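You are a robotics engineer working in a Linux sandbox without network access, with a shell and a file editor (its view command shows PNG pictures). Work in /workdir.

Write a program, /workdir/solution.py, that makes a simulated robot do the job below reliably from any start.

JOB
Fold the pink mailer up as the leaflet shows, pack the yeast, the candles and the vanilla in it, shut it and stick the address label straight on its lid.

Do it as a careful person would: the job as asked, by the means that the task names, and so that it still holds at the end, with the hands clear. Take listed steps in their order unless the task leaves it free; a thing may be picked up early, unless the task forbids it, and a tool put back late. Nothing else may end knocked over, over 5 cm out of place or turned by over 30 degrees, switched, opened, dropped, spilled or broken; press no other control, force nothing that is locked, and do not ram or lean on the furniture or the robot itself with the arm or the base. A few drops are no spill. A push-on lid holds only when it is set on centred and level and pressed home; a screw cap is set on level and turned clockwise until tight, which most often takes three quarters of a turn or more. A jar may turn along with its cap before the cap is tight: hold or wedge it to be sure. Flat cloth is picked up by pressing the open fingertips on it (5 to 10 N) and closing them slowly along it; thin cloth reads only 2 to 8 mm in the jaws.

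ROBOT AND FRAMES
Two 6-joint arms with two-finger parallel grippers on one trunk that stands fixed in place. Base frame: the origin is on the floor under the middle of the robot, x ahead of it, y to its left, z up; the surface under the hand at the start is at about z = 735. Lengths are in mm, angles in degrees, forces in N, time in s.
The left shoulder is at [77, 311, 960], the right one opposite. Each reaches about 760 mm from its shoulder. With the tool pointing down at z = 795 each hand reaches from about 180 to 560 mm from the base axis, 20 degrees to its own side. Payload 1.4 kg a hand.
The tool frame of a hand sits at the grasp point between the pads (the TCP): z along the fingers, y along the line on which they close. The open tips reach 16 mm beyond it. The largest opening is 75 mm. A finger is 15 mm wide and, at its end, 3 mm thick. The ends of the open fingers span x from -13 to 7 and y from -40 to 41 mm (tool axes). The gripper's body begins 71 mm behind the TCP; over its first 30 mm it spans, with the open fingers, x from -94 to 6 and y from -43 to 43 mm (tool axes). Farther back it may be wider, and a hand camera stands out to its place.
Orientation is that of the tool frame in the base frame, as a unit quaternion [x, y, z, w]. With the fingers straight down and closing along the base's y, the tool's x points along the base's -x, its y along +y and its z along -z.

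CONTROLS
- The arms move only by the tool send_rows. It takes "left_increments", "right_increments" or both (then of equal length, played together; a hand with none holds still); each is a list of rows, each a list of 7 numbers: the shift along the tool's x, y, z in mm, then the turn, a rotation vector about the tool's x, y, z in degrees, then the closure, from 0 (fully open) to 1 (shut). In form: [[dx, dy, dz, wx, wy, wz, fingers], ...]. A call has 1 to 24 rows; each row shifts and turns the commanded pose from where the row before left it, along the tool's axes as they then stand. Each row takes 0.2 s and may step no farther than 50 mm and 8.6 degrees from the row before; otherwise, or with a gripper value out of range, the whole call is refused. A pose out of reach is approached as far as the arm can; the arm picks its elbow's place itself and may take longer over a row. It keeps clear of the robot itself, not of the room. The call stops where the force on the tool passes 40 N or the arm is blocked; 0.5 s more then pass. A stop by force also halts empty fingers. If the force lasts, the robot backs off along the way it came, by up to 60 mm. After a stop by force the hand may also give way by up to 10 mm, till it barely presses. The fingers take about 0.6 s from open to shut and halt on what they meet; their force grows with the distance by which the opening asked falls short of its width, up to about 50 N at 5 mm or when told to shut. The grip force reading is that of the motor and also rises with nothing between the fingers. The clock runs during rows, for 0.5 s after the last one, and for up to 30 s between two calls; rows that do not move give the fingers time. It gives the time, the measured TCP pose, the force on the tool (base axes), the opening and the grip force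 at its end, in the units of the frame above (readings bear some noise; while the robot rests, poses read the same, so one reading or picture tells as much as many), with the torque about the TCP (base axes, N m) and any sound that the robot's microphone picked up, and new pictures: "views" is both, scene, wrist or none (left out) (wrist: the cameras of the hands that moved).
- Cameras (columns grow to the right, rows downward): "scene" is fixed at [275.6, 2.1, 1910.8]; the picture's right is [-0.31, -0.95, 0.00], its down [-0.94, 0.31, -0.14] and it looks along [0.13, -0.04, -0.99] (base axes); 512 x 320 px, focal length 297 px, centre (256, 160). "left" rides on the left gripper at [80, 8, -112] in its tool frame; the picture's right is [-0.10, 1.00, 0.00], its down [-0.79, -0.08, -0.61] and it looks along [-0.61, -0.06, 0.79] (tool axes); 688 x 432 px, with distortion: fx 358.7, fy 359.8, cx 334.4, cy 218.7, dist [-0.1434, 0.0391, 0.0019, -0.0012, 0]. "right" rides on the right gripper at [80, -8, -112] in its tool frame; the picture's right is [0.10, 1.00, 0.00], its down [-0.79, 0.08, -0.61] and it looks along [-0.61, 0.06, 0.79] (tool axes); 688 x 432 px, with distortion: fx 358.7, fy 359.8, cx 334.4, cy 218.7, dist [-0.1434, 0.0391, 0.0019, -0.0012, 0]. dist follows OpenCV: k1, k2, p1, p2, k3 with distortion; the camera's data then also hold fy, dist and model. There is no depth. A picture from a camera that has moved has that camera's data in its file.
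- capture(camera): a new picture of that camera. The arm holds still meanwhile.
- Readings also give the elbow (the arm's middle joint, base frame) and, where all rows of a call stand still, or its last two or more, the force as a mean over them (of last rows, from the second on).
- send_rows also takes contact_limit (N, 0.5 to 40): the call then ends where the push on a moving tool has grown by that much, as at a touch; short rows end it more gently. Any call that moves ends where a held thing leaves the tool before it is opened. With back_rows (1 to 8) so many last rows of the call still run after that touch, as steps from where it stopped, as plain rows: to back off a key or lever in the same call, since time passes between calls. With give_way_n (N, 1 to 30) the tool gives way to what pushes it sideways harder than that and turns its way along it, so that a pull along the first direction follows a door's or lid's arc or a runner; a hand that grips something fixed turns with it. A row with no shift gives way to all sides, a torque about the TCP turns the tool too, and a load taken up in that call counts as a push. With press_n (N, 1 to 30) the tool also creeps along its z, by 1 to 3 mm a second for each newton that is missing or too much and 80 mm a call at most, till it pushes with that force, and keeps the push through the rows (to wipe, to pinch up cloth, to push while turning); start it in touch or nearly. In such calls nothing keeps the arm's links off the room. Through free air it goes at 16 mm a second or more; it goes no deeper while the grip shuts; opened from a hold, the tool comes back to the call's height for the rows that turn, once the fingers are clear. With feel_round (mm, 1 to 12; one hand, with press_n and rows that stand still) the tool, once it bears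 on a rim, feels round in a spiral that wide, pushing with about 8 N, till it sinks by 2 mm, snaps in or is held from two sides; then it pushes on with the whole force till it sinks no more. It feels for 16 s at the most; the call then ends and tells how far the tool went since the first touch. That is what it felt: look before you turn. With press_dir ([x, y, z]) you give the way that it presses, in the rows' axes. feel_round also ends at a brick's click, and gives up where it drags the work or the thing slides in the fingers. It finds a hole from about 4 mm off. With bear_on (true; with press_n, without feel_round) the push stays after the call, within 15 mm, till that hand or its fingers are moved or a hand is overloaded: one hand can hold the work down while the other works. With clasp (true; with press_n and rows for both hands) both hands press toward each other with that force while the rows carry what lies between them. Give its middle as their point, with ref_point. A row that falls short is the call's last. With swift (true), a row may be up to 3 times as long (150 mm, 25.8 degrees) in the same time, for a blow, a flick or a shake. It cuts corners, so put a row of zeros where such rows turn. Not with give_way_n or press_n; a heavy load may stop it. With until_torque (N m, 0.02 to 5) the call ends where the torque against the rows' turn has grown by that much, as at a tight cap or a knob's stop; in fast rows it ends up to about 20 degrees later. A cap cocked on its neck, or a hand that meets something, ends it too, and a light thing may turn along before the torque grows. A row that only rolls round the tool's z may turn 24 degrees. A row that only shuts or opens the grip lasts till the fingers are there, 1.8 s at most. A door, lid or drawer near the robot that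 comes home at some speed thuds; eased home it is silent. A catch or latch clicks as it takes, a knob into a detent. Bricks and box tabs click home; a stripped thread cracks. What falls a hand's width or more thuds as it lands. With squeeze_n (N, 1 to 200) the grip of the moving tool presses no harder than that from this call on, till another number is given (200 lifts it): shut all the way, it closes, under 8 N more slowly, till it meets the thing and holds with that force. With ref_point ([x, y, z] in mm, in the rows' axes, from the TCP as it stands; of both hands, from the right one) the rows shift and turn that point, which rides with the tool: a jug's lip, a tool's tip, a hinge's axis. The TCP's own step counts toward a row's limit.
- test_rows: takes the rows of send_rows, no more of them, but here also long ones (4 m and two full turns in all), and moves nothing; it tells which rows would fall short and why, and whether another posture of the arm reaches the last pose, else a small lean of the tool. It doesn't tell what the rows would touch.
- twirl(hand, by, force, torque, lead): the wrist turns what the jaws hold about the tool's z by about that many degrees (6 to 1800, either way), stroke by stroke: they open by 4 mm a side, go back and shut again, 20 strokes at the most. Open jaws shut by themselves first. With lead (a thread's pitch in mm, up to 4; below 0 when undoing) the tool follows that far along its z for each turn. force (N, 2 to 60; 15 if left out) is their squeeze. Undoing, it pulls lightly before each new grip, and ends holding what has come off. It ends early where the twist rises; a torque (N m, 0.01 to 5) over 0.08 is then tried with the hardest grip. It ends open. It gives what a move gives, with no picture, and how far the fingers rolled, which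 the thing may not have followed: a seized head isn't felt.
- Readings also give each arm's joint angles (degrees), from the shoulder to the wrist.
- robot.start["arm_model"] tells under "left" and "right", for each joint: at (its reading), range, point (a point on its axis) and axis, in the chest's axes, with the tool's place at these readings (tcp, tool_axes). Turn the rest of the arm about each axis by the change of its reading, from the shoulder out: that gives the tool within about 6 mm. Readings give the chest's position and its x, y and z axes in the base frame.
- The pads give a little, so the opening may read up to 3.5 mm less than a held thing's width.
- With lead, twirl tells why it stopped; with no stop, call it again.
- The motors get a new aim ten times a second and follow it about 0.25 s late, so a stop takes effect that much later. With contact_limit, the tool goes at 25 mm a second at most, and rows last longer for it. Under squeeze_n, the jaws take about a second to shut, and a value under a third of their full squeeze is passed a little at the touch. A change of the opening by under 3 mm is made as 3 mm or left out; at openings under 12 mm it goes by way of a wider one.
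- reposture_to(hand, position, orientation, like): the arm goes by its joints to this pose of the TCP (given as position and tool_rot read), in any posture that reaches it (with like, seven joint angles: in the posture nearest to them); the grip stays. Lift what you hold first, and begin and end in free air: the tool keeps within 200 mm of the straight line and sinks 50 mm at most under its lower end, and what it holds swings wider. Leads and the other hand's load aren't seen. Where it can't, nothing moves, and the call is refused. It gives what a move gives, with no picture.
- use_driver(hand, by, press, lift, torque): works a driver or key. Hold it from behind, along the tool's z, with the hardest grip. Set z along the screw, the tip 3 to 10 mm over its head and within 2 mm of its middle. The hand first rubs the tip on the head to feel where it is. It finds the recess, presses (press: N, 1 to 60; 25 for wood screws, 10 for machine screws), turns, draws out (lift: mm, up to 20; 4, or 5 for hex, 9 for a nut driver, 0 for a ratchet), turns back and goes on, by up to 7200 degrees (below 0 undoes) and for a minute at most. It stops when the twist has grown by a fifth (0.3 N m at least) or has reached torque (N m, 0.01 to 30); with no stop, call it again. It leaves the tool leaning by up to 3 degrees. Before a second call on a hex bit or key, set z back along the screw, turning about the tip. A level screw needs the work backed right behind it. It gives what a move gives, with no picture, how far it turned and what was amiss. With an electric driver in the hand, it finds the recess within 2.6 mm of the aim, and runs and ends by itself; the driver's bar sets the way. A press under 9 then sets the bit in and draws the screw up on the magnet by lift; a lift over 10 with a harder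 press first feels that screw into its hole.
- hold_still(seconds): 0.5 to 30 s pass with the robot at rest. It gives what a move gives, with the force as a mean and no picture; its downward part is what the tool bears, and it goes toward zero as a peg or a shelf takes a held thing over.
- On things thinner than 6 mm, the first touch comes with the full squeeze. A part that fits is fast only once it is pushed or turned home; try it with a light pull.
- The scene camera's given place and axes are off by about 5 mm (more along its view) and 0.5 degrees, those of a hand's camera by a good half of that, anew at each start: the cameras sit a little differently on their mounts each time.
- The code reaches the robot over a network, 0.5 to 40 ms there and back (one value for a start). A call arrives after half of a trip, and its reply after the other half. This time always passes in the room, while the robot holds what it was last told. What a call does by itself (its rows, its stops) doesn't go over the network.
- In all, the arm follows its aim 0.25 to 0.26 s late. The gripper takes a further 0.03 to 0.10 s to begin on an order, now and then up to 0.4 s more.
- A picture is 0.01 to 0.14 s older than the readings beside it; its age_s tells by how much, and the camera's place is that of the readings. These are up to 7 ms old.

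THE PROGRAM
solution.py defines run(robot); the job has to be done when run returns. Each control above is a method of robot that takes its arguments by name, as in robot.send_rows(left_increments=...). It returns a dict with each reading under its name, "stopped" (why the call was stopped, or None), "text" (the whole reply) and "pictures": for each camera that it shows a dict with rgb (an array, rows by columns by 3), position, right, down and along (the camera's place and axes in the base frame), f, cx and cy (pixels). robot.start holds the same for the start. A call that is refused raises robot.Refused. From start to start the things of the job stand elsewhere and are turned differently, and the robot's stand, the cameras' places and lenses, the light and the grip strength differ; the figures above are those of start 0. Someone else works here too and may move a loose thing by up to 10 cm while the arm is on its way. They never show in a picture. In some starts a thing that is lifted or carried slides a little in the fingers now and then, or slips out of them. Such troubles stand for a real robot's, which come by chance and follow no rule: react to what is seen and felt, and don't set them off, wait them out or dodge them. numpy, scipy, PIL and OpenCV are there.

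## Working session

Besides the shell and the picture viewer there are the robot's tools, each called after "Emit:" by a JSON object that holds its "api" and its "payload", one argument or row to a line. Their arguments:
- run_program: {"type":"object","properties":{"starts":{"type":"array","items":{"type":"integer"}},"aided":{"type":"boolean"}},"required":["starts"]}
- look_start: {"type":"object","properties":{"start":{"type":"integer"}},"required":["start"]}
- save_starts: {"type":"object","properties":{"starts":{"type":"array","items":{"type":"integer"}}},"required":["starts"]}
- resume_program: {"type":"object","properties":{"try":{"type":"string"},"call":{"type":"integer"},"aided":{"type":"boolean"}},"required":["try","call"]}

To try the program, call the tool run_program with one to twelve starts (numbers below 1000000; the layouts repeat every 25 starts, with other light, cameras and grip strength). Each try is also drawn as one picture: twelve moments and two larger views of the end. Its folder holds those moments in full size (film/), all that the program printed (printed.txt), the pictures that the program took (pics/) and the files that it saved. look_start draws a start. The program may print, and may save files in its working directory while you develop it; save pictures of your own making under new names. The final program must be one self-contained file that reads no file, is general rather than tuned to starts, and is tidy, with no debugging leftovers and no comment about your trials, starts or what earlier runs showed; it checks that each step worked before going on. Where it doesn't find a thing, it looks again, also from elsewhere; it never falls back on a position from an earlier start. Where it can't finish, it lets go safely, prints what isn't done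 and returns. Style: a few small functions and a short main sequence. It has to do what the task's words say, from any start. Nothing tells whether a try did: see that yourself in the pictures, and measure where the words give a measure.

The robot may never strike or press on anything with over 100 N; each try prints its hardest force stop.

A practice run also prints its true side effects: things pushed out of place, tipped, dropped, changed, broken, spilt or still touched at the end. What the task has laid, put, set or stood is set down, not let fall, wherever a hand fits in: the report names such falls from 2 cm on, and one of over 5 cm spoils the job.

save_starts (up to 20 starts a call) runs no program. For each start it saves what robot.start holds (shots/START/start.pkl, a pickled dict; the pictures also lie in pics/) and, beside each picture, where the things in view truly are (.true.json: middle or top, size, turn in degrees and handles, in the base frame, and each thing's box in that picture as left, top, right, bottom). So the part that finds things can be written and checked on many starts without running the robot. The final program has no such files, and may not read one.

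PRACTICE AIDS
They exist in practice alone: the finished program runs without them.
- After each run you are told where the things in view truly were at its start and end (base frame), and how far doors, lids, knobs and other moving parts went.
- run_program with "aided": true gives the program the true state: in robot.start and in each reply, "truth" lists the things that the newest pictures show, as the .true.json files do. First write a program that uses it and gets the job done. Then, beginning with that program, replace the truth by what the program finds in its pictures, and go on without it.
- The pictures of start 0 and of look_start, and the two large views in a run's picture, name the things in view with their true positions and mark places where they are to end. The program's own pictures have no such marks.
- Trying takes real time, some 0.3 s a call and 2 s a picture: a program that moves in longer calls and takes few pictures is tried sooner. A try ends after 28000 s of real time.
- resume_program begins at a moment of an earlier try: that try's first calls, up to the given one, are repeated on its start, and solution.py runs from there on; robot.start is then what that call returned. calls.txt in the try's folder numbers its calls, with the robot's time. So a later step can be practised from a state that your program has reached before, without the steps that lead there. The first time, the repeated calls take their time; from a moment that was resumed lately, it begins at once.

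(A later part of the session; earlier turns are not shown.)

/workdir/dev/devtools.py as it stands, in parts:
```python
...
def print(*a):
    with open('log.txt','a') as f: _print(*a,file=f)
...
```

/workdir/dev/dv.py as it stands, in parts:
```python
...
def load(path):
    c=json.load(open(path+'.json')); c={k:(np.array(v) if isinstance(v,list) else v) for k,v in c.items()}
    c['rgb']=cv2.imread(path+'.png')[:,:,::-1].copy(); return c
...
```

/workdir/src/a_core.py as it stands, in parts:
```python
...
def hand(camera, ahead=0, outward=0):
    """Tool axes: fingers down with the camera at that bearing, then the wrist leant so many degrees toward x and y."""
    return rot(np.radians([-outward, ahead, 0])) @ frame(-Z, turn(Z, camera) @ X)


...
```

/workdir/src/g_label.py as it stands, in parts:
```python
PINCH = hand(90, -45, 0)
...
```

View /workdir/tmp/a.png

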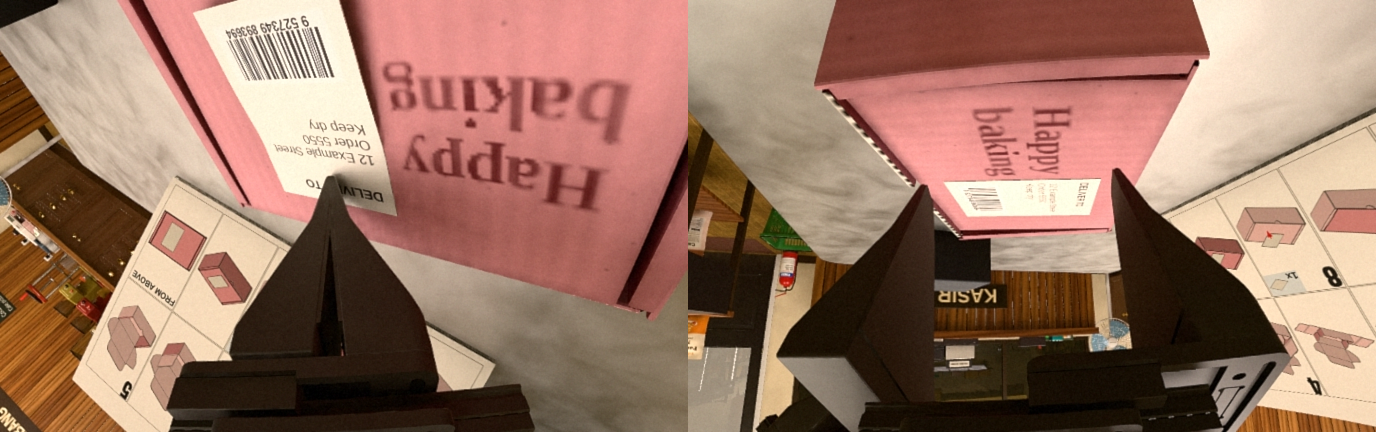

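```bash
cd /workdir
cat dev/calfit.py dev/ba2.py dev/dv.py dev/e2.py; cat tmp/tab.py; python3 tmp/tab.py
```

```text
import sys,pickle; sys.path.insert(0,'/workdir/dev')
from kin import *; from dv import *
from scipy.ndimage import map_coordinates
from scipy.optimize import least_squares
half=[(-130.5,12),(-130.5,95),(-128,97),(-126,127),(-112,152.5),(-66,152.5),(-63,152.5),(-63,167),(-58.5,167),(-55.5,241),(55.5,241),(58.5,167),(63,167),(63,152.5),(66,152.5),(112,152.5),(126,127),(128,97),(131,93),(138,108.5),(147,120),(156,129),(183,146.5),(221,146.5),(241.5,88),(248,87.5),(250,82.3),(290,82.3),(304,76.5),(310.5,62)]
poly=np.array(half+[(x,-y) for x,y in half[::-1]])
def samples(poly,step=6):
    P=[];T=[]
    for a,b in zip(poly,np.roll(poly,-1,0)):
        L=np.linalg.norm(b-a)
        if L<13 or (abs(a[0]+130.5)<1 and a[1]*b[1]<0): continue
        n=int(L/step)
        for s in (np.arange(n)+1)/(n+1): P.append(a+(b-a)*s); T.append((b-a)/L)
    P=np.array(P);T=np.array(T); N=np.stack([-T[:,1],T[:,0]],1)
    return np.c_[P,np.zeros(len(P))],np.c_[N,np.zeros(len(P))]
SP,SN=samples(poly)
def pinkness(rgb):
    r=cv2.GaussianBlur(rgb.astype('f4'),(0,0),0.7); return (r[...,0]+r[...,2]-2*r[...,1])/(r.sum(2)+60), r.max(2)
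def moved(c,d,piv):
    c=dict(c); R=rot(d[3:]/300); c['position']=piv+R@(c['position']-piv)+d[:3]
    for k in('right','down','along'): c[k]=R@c[k]
    return c
def fit(c,P,N,piv):
    m,br=pinkness(c['rgb']); d=np.zeros(6)
    for rng_,sc in [(40,14),(30,8),(20,4),(10,2),(5,1),(4,.7),(4,.7)]:
        cc=moved(c,d,piv); uv=proj(cc,P); n=proj(cc,P+N)-uv
        t=proj(cc,P+np.cross(N,[0,0,1]))-uv; t/=np.linalg.norm(t,axis=1)[:,None]; n-=t*(n*t).sum(1)[:,None]; n/=np.linalg.norm(n,axis=1)[:,None]
        V=P-cc['position']; ok=(V@cc['along']>0.62*np.linalg.norm(V,axis=1))&(uv>3).all(1)&(uv<np.array(m.shape[::-1])-4).all(1)
        s=np.arange(-rng_-4,rng_+4.1,0.5); G=uv[:,None]+n[:,None]*s[None,:,None]
        M=map_coordinates(m,[G[...,1],G[...,0]],order=1,mode='nearest'); B=map_coordinates(br,[G[...,1],G[...,0]],order=1,mode='constant')
        g=(M[:,6:-10]-M[:,10:-6])*(B[:,16:]>90)*(B[:,:-16]>90)*(M[:,:-16]-M[:,16:]>0.06); s=s[8:-8]
        k=(g*np.exp(-.5*(s/rng_)**2)).argmax(1); i=np.arange(len(k)); ok&=(g[i,k]>0.04)&(k>0)&(k<len(s)-1)
        w=np.maximum(g-0.5*g[i,k][:,None],0)*(abs(s[None]-s[k][:,None])<2.1); off=(w*s).sum(1)/(w.sum(1)+1e-9)
        Q=(uv+n*off[:,None])[ok]
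        f=lambda d:((proj(moved(c,d,piv),P[ok])-Q)*n[ok]).sum(1)
        for _ in range(4):
            r=f(d); Jm=np.stack([(f(d+e*.1)-r)*10 for e in np.eye(6)],1); W=1/(1+(r/sc)**2)/sc**2
            H=Jm.T@(Jm*W[:,None]); pr=np.diag(1/np.r_[6,6,6,18,18,18]**2)*(1 if sc<3 else 4)
            d=d-np.linalg.solve(H+pr,Jm.T@(W*r)+pr@d)
    r=f(d); return d,(abs(r)<1).sum(),ok.sum(),np.sqrt(np.diag(np.linalg.inv(H+pr))),(np.nonzero(ok)[0],Q,n[ok],{k:v for k,v in c.items() if k!="rgb"})
if __name__=='__main__':
    run=sys.argv[1]; st,log=pickle.load(open(f'runs/{run}/cal.pkl','rb')); m=[t for t in st['truth'] if t['name']=='pink mailer'][0]
    R=rz(m['yaw']+90); P=SP@R.T+np.r_[m['centre'][:2],738]; N=SN@R.T; out=[]; ims=[]
    for h,p,Rc,r in log:
        c=r['pictures'][h]; pm=np.array(r[h+'_position']); d,ni,no,sd,H=fit(c,P,N,pm)
        Rm=Rot.from_quat(r[h+'_tool_rot']).as_matrix(); q=np.array(r[h+'_joint angles'])[J]
        ch=Chain(st['arm_model'][h]); pf,Rf=ch.fk(q)[:2]
        print(h[0],q.round(0),'dp',d[:3],'drot',np.degrees(d[3:]/300),'tool',Rm.T@np.degrees(d[3:]/300),ni,no,'sd %.1f'%sd[:3].max(),'fk %.1f'%np.linalg.norm(pf-pm))
        out.append((h,q,pm,Rm,d,H,ni,no))
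        im=c['rgb'][:,:,::-1].copy()
        for u in proj(moved(c,d,pm),P): 
            if abs(u).max()<2000: cv2.circle(im,tuple(np.int32(u+.5)),2,(255,0,0),-1)
        ims.append(cv2.resize(im,None,fx=.4,fy=.4,interpolation=cv2.INTER_AREA))
    pickle.dump((st["arm_model"],out,m),open(f'tmp/{run}.fit','wb'))
    cv2.imwrite('tmp/a.png',np.vstack([np.hstack(ims[i*6:i*6+6]) for i in (0,1,4,5)]))
import sys,pickle; sys.path.insert(0,'/workdir/dev'); sys.path.insert(0,'/workdir/src')
from calfit import SP,proj,rz
from a_core import *
from scipy.optimize import least_squares
np.set_printoptions(precision=2,suppress=True,linewidth=200)
def tip(g,uv):
    u,v=np.int32(uv); w=cv2.resize(g[v-22:v+26,u-24:u+24],None,fx=4,fy=4,interpolation=cv2.INTER_CUBIC)
    lo,hi=np.percentile(w,3),np.median(w[:40])
    if hi<2*lo+20: return [np.nan]*2
    n,lab=cv2.connectedComponents((w<(lo+hi)/2).astype('u1')); k=np.bincount(lab[-1][lab[-1]>0]).argmax()
    vv,uu=np.nonzero(lab==k); top=np.sort(vv)[12]
    return np.array([uu[vv<top+12].mean()+.5,top+.5])/4-.5+[u-24,v-22]
TP=np.array([[6,38.5,16],[6,-38.5,16.]])
for run in('005_start17','005_start1'):
    st,log=pickle.load(open(f'runs/{run}/cal.pkl','rb')); am,out,m=pickle.load(open(f'tmp/{run}.fit','rb'))
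    P=SP@rz(m['yaw']+90).T+np.r_[m['centre'][:2],738]
    for h in('left','right'):
        a=Arm(h,st); D=[o for o in out if o[0]==h and o[6]>50]; c0=st['pictures'][h]
        def cam(p,R,x):
            A=R@rot(np.radians(x[12:15]))@a.mount[1]; return dict(c0,position=p+R@(a.mount[0]+x[9:12]),right=A[:,0],down=A[:,1],along=A[:,2])
        uv=proj(cam(np.zeros(3),np.eye(3),np.zeros(15)),TP)
        T=np.array([[tip(l[3]['pictures'][h]['rgb'].astype('f4').max(2),u) for u in uv] for l in log if l[0]==h]); tm=np.nanmedian(T,0)
        sd=np.r_[[3]*6,[10]*3,[2]*3,[.3]*3]; S=[a.sag(o[1]) for o in D]
        def res(x):
            r=[]
            for o,s in zip(D,S):
                p,R=a.true_pose(o[1],x,s); p=p+o[2]-a.chain(o[1])[0]; idx,Q,n,_=o[5]
                r.append(((proj(cam(p,R,x),P[idx])-Q)*n).sum(1)/8)
            return np.r_[np.concatenate(r),(proj(cam(np.zeros(3),np.eye(3),x),TP)-tm).ravel()/.7,x/sd]
        s=least_squares(res,np.zeros(15),x_scale=sd); r=res(s.x)
        print(run,h,list(map(float,s.x.round(2))),'mad',8*1.48*np.median(abs(r[:-19])),'tipres',r[-19:-15]*.7,'tipsd',np.nanstd(T,0).ravel(),(tm-uv).ravel())
import cv2,numpy as np,json
def load(path):
    c=json.load(open(path+'.json')); c={k:(np.array(v) if isinstance(v,list) else v) for k,v in c.items()}
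    c['rgb']=cv2.imread(path+'.png')[:,:,::-1].copy(); return c
def truth(i):
    T={}
    for c in ['scene','right','left']:
        for t in json.load(open(f'/workdir/shots/{i}/pics/000_{c}.true.json'))['things']: T[t['name']]=t
    return T
def proj(c,P):
    P=P-c['position']; z=P@c['along']; x=P@c['right']/z; y=P@c['down']/z
    if 'dist' in c:
        k1,k2,p1,p2,k3=c['dist']; r=x*x+y*y; s=1+k1*r+k2*r*r
        x,y=x*s+2*p1*x*y+p2*(r+2*x*x), y*s+p1*(r+2*y*y)+2*p2*x*y
    return np.stack([c['cx']+c['f']*x,c['cy']+c.get('fy',c['f'])*y],-1)
import pickle
def run(robot):
    last=robot.start; log=[]
    rng=np.random.default_rng(1)
    c=[t for t in last['truth'] if t['name']=='pink mailer'][0]['centre']
    def go(h,p,R,views='none'):
        nonlocal last
        p0=np.array(last[h+'_position']); R0=Rot.from_quat(last[h+'_tool_rot']).as_matrix()
        rv=rvec(R0.T@R); n=max(1,math.ceil(np.linalg.norm(p-p0)/40),math.ceil(np.degrees(np.linalg.norm(rv))/8))
        rows=[[*map(float,(R0@rot(rv*i/n)).T@(p-p0)/n),*map(float,np.degrees(rv)/n),0.] for i in range(n)]+[[0]*7]*2
        for i in range(0,len(rows),24): last=robot.send_rows(**{h+'_increments':rows[i:i+24]},views=views if i+24>=len(rows) else 'none')
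    for h,sg in(('left',1),('right',-1)):
        go(h,np.array([300,sg*450,950.]),DOWN)
    for h,sg in(('left',1),('right',-1)):
        ch=Chain(robot.start['arm_model'][h]); n=0
        while n<22:
            p=np.array([c[0]+rng.uniform(-130,130),c[1]+rng.uniform(-130,130)+sg*50,rng.uniform(820,950)])
            R=rz(rng.uniform(-120,120))@rx(rng.uniform(-35,35))@ry(rng.uniform(-25,35))@DOWN
            q,e=ch.ik(p,R,margin=6)
            cam=p+R@[80,0,-112]; d=R@unit([-.3,0,.95]); hit=cam+d*(738-cam[2])/d[2]
            if e>1 or np.linalg.norm(hit[:2]-c[:2]-[40,0])>90: continue
            p0=np.array(last[h+'_position']); R0=Rot.from_quat(last[h+'_tool_rot']).as_matrix(); rv=rvec(R0.T@R)
            q=np.array(last[h+'_joint angles'])[J]; ok=True
            for s in np.linspace(0,1,8):
                q,e=ch.ik(p0+(p-p0)*s,R0@rot(rv*s),q); ok&=e<1
            if not ok: continue
            go(h,p,R,'wrist'); n+=1
            log.append((h,p,R,{k:v for k,v in last.items() if k!='truth'}))
        go(h,np.array([300,sg*450,950.]),DOWN)
    pickle.dump((dict(robot.start),log),open('cal.pkl','wb'))
import json,pickle,sys,glob,os
for i in sorted(int(os.path.basename(p)) for p in glob.glob('shots/*')):
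    T={}
    for c in ['scene','right','left']:
        for t in json.load(open(f'shots/{i}/pics/000_{c}.true.json'))['things']: T[t['name']]=t
    s=pickle.load(open(f'shots/{i}/start.pkl','rb'))
    def f(n):
        t=T.get(n)
        if not t: return 'none'
        return '(%d,%d,%d y%d %s)'%(*t['centre'],t['yaw'],'x'.join('%d'%v for v in t['size']))
    print(i,f('pink mailer'),'Y',f('yeast'),'C',f('candles'),'V',f('vanilla'),'L',f('address label'), T['pink mailer inside']['size'])
    other=[n for n in T if not n.startswith('pink') and n not in('yeast','candles','vanilla','address label')]
    if other: print(other)
0 (450,-136,736 y-52 196x123x3) Y (465,204,745 y171 50x75x20) C (534,195,744 y-178 42x85x18) V (336,235,744 y178 46x66x18) L (385,-446,810 y-125 60x85x0) [152.0, 96.0]
1 (391,-69,736 y-83 196x123x3) Y (578,170,745 y99 50x75x20) C (449,262,744 y11 42x85x18) V (396,413,744 y-90 46x66x18) L (490,-453,810 y-80 60x85x0) [152.0, 96.0]
['label feeder']
2 (309,-169,736 y-77 196x123x3) Y (358,117,745 y114 50x75x20) C (503,75,744 y116 42x85x18) V (468,225,744 y-129 46x66x18) L (524,-518,810 y-114 60x85x0) [152.0, 96.0]
3 (382,5,736 y-113 196x123x3) Y (298,354,745 y163 50x75x20) C (481,305,744 y-7 42x85x18) V (388,366,744 y167 46x66x18) L (472,-430,810 y-69 60x85x0) [152.0, 96.0]
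['label feeder']
4 (399,-134,736 y-99 196x123x3) Y (363,223,745 y1 50x75x20) C (603,79,744 y158 42x85x18) V (546,172,744 y-99 46x66x18) L (614,-447,810 y-73 60x85x0) [152.0, 96.0]
5 (363,-24,736 y-100 196x123x3) Y (548,262,745 y13 50x75x20) C (566,140,744 y83 42x85x18) V (385,369,744 y170 46x66x18) L (566,-453,810 y-100 60x85x0) [152.0, 96.0]
6 (383,-192,736 y-83 196x123x3) Y (295,108,745 y147 50x75x20) C (421,176,744 y-90 42x85x18) V (507,62,744 y-38 46x66x18) L (539,-505,810 y-95 60x85x0) [152.0, 96.0]
7 (452,-126,736 y-113 196x123x3) Y (469,168,745 y-178 50x75x20) C (558,294,744 y99 42x85x18) V (409,275,744 y-66 46x66x18) L (447,-478,810 y-94 60x85x0) [152.0, 96.0]
['label feeder']
8 (411,-176,736 y-78 196x123x3) Y (304,128,745 y-82 50x75x20) C (416,163,744 y112 42x85x18) V (461,253,744 y-14 46x66x18) L (552,-428,810 y-102 60x85x0) [152.0, 96.0]
9 (382,-182,736 y-76 196x123x3) Y (300,159,745 y-30 50x75x20) C (451,85,744 y-122 42x85x18) V (473,313,744 y-58 46x66x18) L (469,-546,810 y-69 60x85x0) [152.0, 96.0]
10 (457,-227,736 y28 196x123x3) Y (320,173,745 y-141 50x75x20) C (419,194,744 y1 42x85x18) V (576,197,744 y154 46x66x18) L (385,-492,810 y-118 60x85x0) [152.0, 96.0]
11 (397,-89,736 y-116 196x123x3) Y (420,229,745 y170 50x75x20) C (587,216,744 y68 42x85x18) V (386,410,744 y-99 46x66x18) L (536,-382,810 y-97 60x85x0) [152.0, 96.0]
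['label feeder']
12 (447,-50,736 y119 196x123x3) Y (507,299,745 y-166 50x75x20) C (430,240,744 y-8 42x85x18) V (379,360,744 y115 46x66x18) L (318,-480,810 y-104 60x85x0) [152.0, 96.0]
['label feeder']
13 (372,-216,736 y-63 196x123x3) Y (324,123,745 y178 50x75x20) C (503,85,744 y140 42x85x18) V (411,217,744 y141 46x66x18) L (526,-568,810 y-94 60x85x0) [152.0, 96.0]
14 (420,-182,736 y-102 196x123x3) Y (336,168,745 y-173 50x75x20) C (621,150,744 y-17 42x85x18) V (368,313,744 y-98 46x66x18) L (408,-504,810 y-72 60x85x0) [152.0, 96.0]
15 (435,-192,736 y-109 196x123x3) Y (372,35,745 y122 50x75x20) C (534,110,744 y-85 42x85x18) V (481,240,744 y100 46x66x18) L (518,-521,810 y-88 60x85x0) [152.0, 96.0]
16 (423,-97,736 y-66 196x123x3) Y (325,271,745 y148 50x75x20) C (470,403,744 y-42 42x85x18) V (480,281,744 y-64 46x66x18) L (447,-411,810 y-126 60x85x0) [152.0, 96.0]
['label feeder']
17 (386,-38,736 y-91 196x123x3) Y (507,184,745 y140 50x75x20) C (479,285,744 y82 42x85x18) V (474,392,744 y102 46x66x18) L (432,-404,810 y-98 60x85x0) [152.0, 96.0]
['label feeder']
18 (317,-53,736 y-97 196x123x3) Y (418,411,745 y-24 50x75x20) C (462,224,744 y106 42x85x18) V (319,394,744 y-59 46x66x18) L (466,-380,810 y-80 60x85x0) [152.0, 96.0]
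19 (394,-218,736 y-94 196x123x3) Y (445,95,745 y78 50x75x20) C (570,93,744 y107 42x85x18) V (394,261,744 y-10 46x66x18) L (608,-491,810 y-68 60x85x0) [152.0, 96.0]
20 (342,-192,736 y-112 196x123x3) Y (298,50,745 y-136 50x75x20) C (451,266,744 y44 42x85x18) V (283,217,744 y24 46x66x18) L (473,-581,810 y-92 60x85x0) [152.0, 96.0]
21 (421,-56,736 y-98 196x123x3) Y (366,287,745 y-111 50x75x20) C (562,166,744 y-168 42x85x18) V (502,378,744 y163 46x66x18) L (392,-428,810 y-68 60x85x0) [152.0, 96.0]
22 (303,-134,736 y-104 196x123x3) Y (331,208,745 y154 50x75x20) C (554,47,744 y-40 42x85x18) V (438,194,744 y15 46x66x18) L (448,-524,810 y-112 60x85x0) [152.0, 96.0]
23 (410,-183,736 y-104 196x123x3) Y (331,130,745 y25 50x75x20) C (594,62,744 y-138 42x85x18) V (476,150,744 y-73 46x66x18) L (566,-504,810 y-70 60x85x0) [152.0, 96.0]
24 (341,-194,736 y-97 196x123x3) Y (484,104,745 y-133 50x75x20) C (503,339,744 y47 42x85x18) V (477,223,744 y-43 46x66x18) L (464,-554,810 y-53 60x85x0) [152.0, 96.0]
```

```bash
cd /workdir && python3 - <<'E'
import cv2,numpy as np
I=[cv2.imread(f'shots/{i}/pics/000_scene.png') for i in range(25)]
I=[cv2.putText(cv2.resize(im,(384,240),interpolation=cv2.INTER_AREA),str(i),(5,20),0,.7,(0,255,0),2) for i,im in enumerate(I)]
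cv2.imwrite('tmp/a.png',np.vstack([np.hstack(I[r*5:r*5+5]) for r in range(5)]))
E
cat shots/3/pics/000_scene.json | tr -d ' \n' | cut -c1-500; python3 - <<'E'
import pickle,numpy as np
np.set_printoptions(precision=2,suppress=True)
for i in range(0,25,3):
    s=pickle.load(open(f'/workdir/shots/{i}/start.pkl','rb')); c=s['pictures']['scene']; print(i,c['position'],c['along'],c['f'],s['left_position'],s['right_position'],s['chest position'])
print(s.keys(), c.keys())
E
```

```text
{"position":[116.0,-205.3,1824.0],"right":[0.6318,-0.7752,0.0],"down":[-0.7257,-0.5914,-0.3516],"along":[0.2725,0.2221,-0.9362],"f":378.2,"cx":256.0,"cy":160.0,"age_s":0.098}
0 [ 275.6    2.1 1910.8] [ 0.13 -0.04 -0.99] 297.4 [341.8, 505.9, 952.3] [286.2, -177.6, 995.0] [-0.1, 0.0, 960.0]
3 [ 116.  -205.3 1824. ] [ 0.27  0.22 -0.94] 378.2 [301.5, 255.4, 950.4] [369.6, -461.0, 949.5] [0.2, 0.1, 960.1]
6 [ 259.   252.3 1816.2] [ 0.17 -0.4  -0.9 ] 316.7 [373.9, 452.0, 950.9] [331.5, -213.2, 951.1] [-0.0, 0.1, 960.0]
9 [ 235.3 -133.9 1864. ] [ 0.18  0.04 -0.98] 354.1 [287.9, 423.6, 977.6] [338.3, -205.4, 951.4] [0.0, -0.1, 959.8]
12 [ 102.2 -166.5 1841.5] [ 0.18  0.1  -0.98] 281.6 [359.5, 232.2, 971.2] [347.0, -500.2, 952.5] [-0.1, 0.0, 959.9]
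15 [ 239.7  113.2 1844.4] [ 0.15 -0.2  -0.97] 243.9 [364.6, 460.0, 950.9] [302.0, -252.3, 950.1] [0.1, 0.2, 960.1]
18 [ 105.3  121.  2171.1] [ 0.17 -0.08 -0.98] 392.7 [317.5, 237.1, 950.7] [271.2, -38.9, 951.5] [0.1, 0.0, 960.1]
21 [ 277.6  -28.9 1866.6] [ 0.2  -0.03 -0.98] 382.9 [349.2, 184.9, 948.9] [303.0, -141.0, 1003.0] [0.1, -0.0, 960.0]
24 [   4.4  177.9 2175.8] [ 0.29 -0.23 -0.93] 439.6 [355.2, 478.0, 953.5] [352.4, -177.8, 951.4] [-0.2, -0.2, 960.1]
dict_keys(['stopped', 'text', 'time_s', 'left_position', 'left_tool_rot', 'left_wrist_force', 'left_torque', 'left_gripper_width', 'left_grasp_force', 'left_joint angles', 'left_elbow', 'right_position', 'right_tool_rot', 'right_wrist_force', 'right_torque', 'right_gripper_width', 'right_grasp_force', 'right_joint angles', 'right_elbow', 'chest position', 'chest axes', 'pictures', 'arm_model']) dict_keys(['position', 'right', 'down', 'along', 'f', 'cx', 'cy', 'age_s', 'rgb'])
```

View /workdir/tmp/a.png

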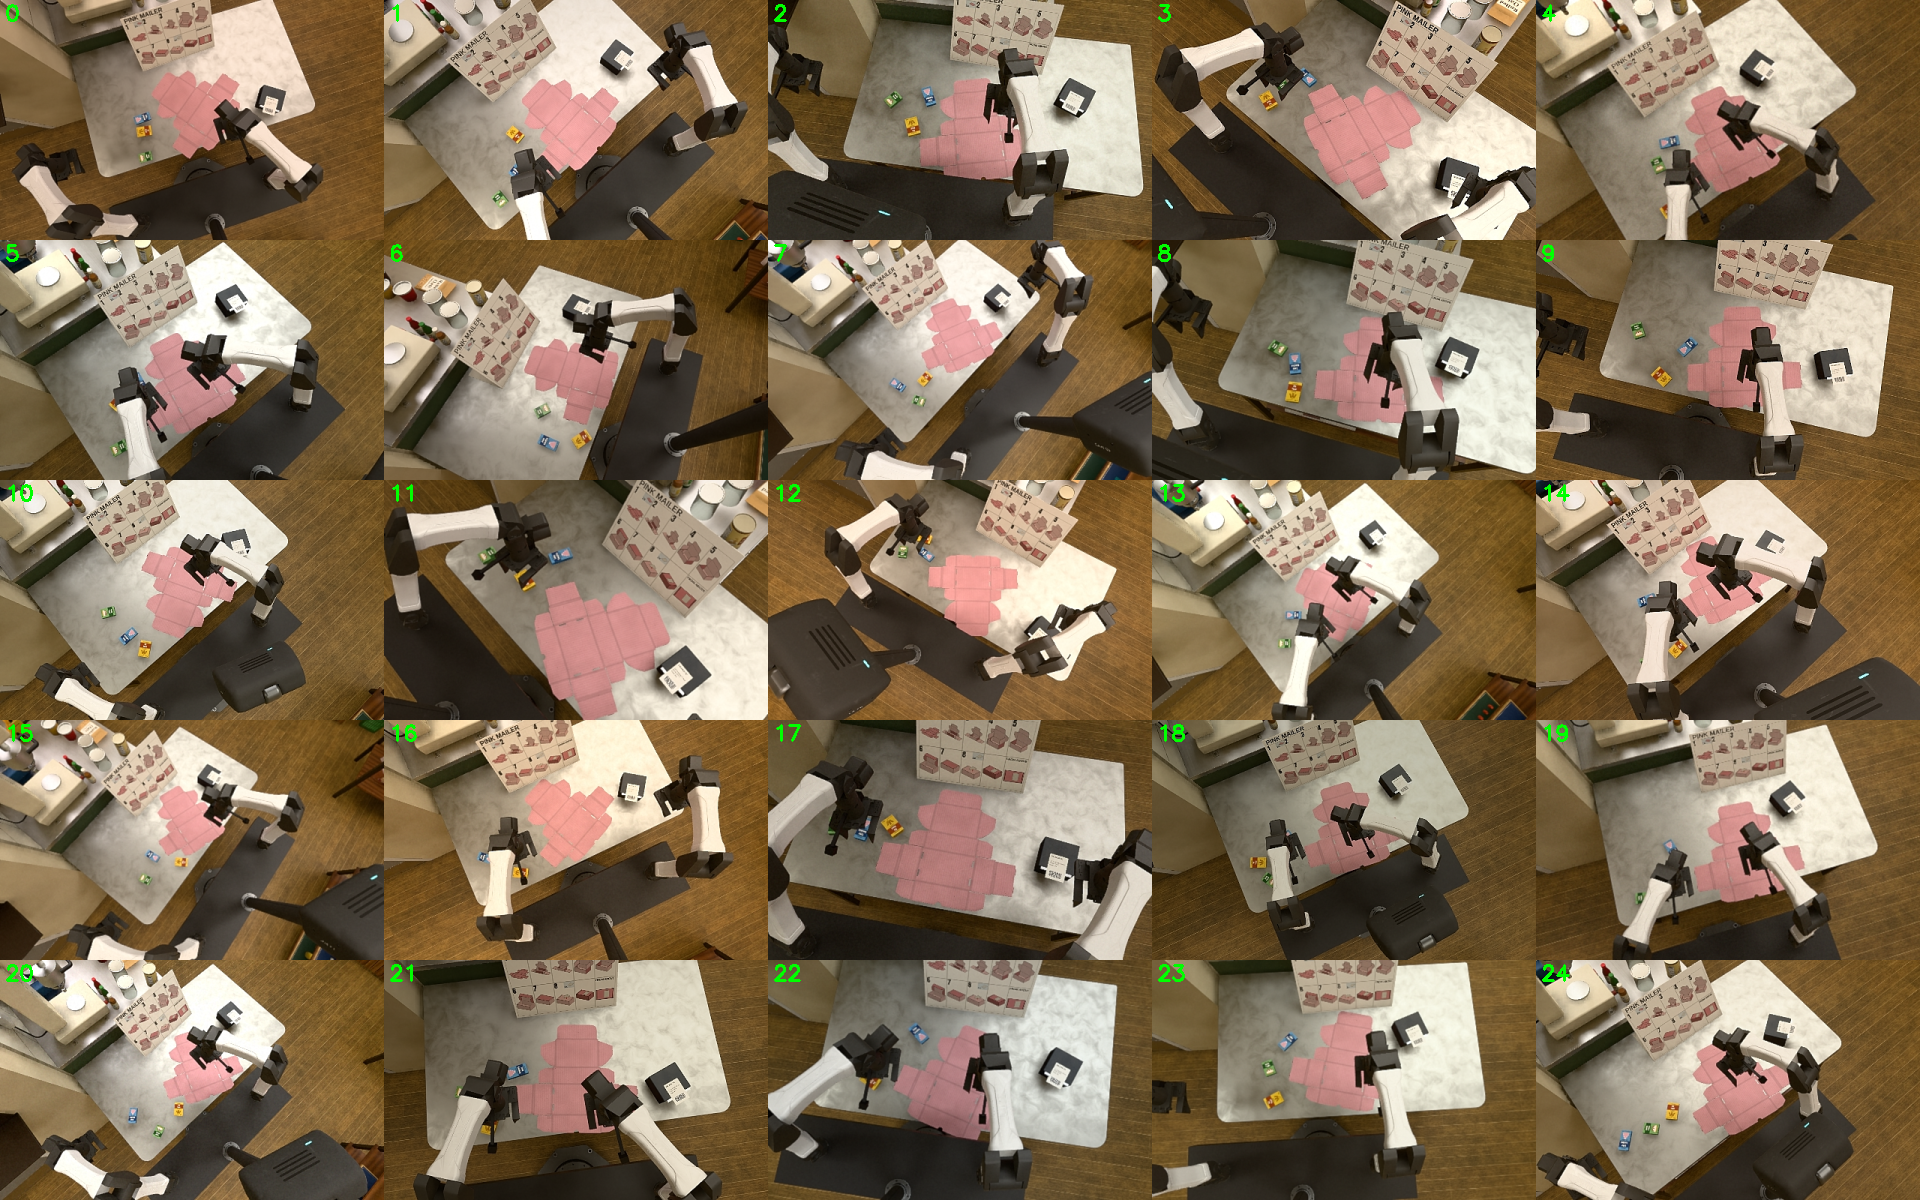

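```bash
cd /workdir && cat tmp/top.py; python3 tmp/top.py 0 2 3 6 8 11 12 15 18 19 22 24
```

```text
import sys,pickle,numpy as np,cv2,json
ims=[]
for s in map(int,sys.argv[1:]):
    st=pickle.load(open(f'shots/{s}/start.pkl','rb')); p=st['pictures']['scene']
    xs=np.arange(1000,100,-4.); ys=np.arange(750,-850,-4.)
    P=np.stack(np.broadcast_arrays(xs[:,None],ys[None],735.),-1)-np.array(p['position'])
    z=P@np.array(p['along']); u=p['cx']+p['f']*(P@np.array(p['right']))/z; v=p['cy']+p['f']*(P@np.array(p['down']))/z
    im=cv2.remap(np.asarray(p['rgb'])[...,::-1].copy(),u.astype('f4'),v.astype('f4'),cv2.INTER_LINEAR)
    for x in(300,500,700): cv2.line(im,(0,(1000-x)//4),(399,(1000-x)//4),(0,255,0) if x==700 else (0,120,0),1)
    cv2.line(im,(187,0),(187,224),(0,120,0),1)
    cv2.putText(im,str(s),(3,15),0,.6,(0,255,255),2); ims.append(im)
while len(ims)%4: ims.append(ims[0]*0)
cv2.imwrite('tmp/a.png',np.vstack([np.hstack(ims[i:i+4]) for i in range(0,len(ims),4)]))
```

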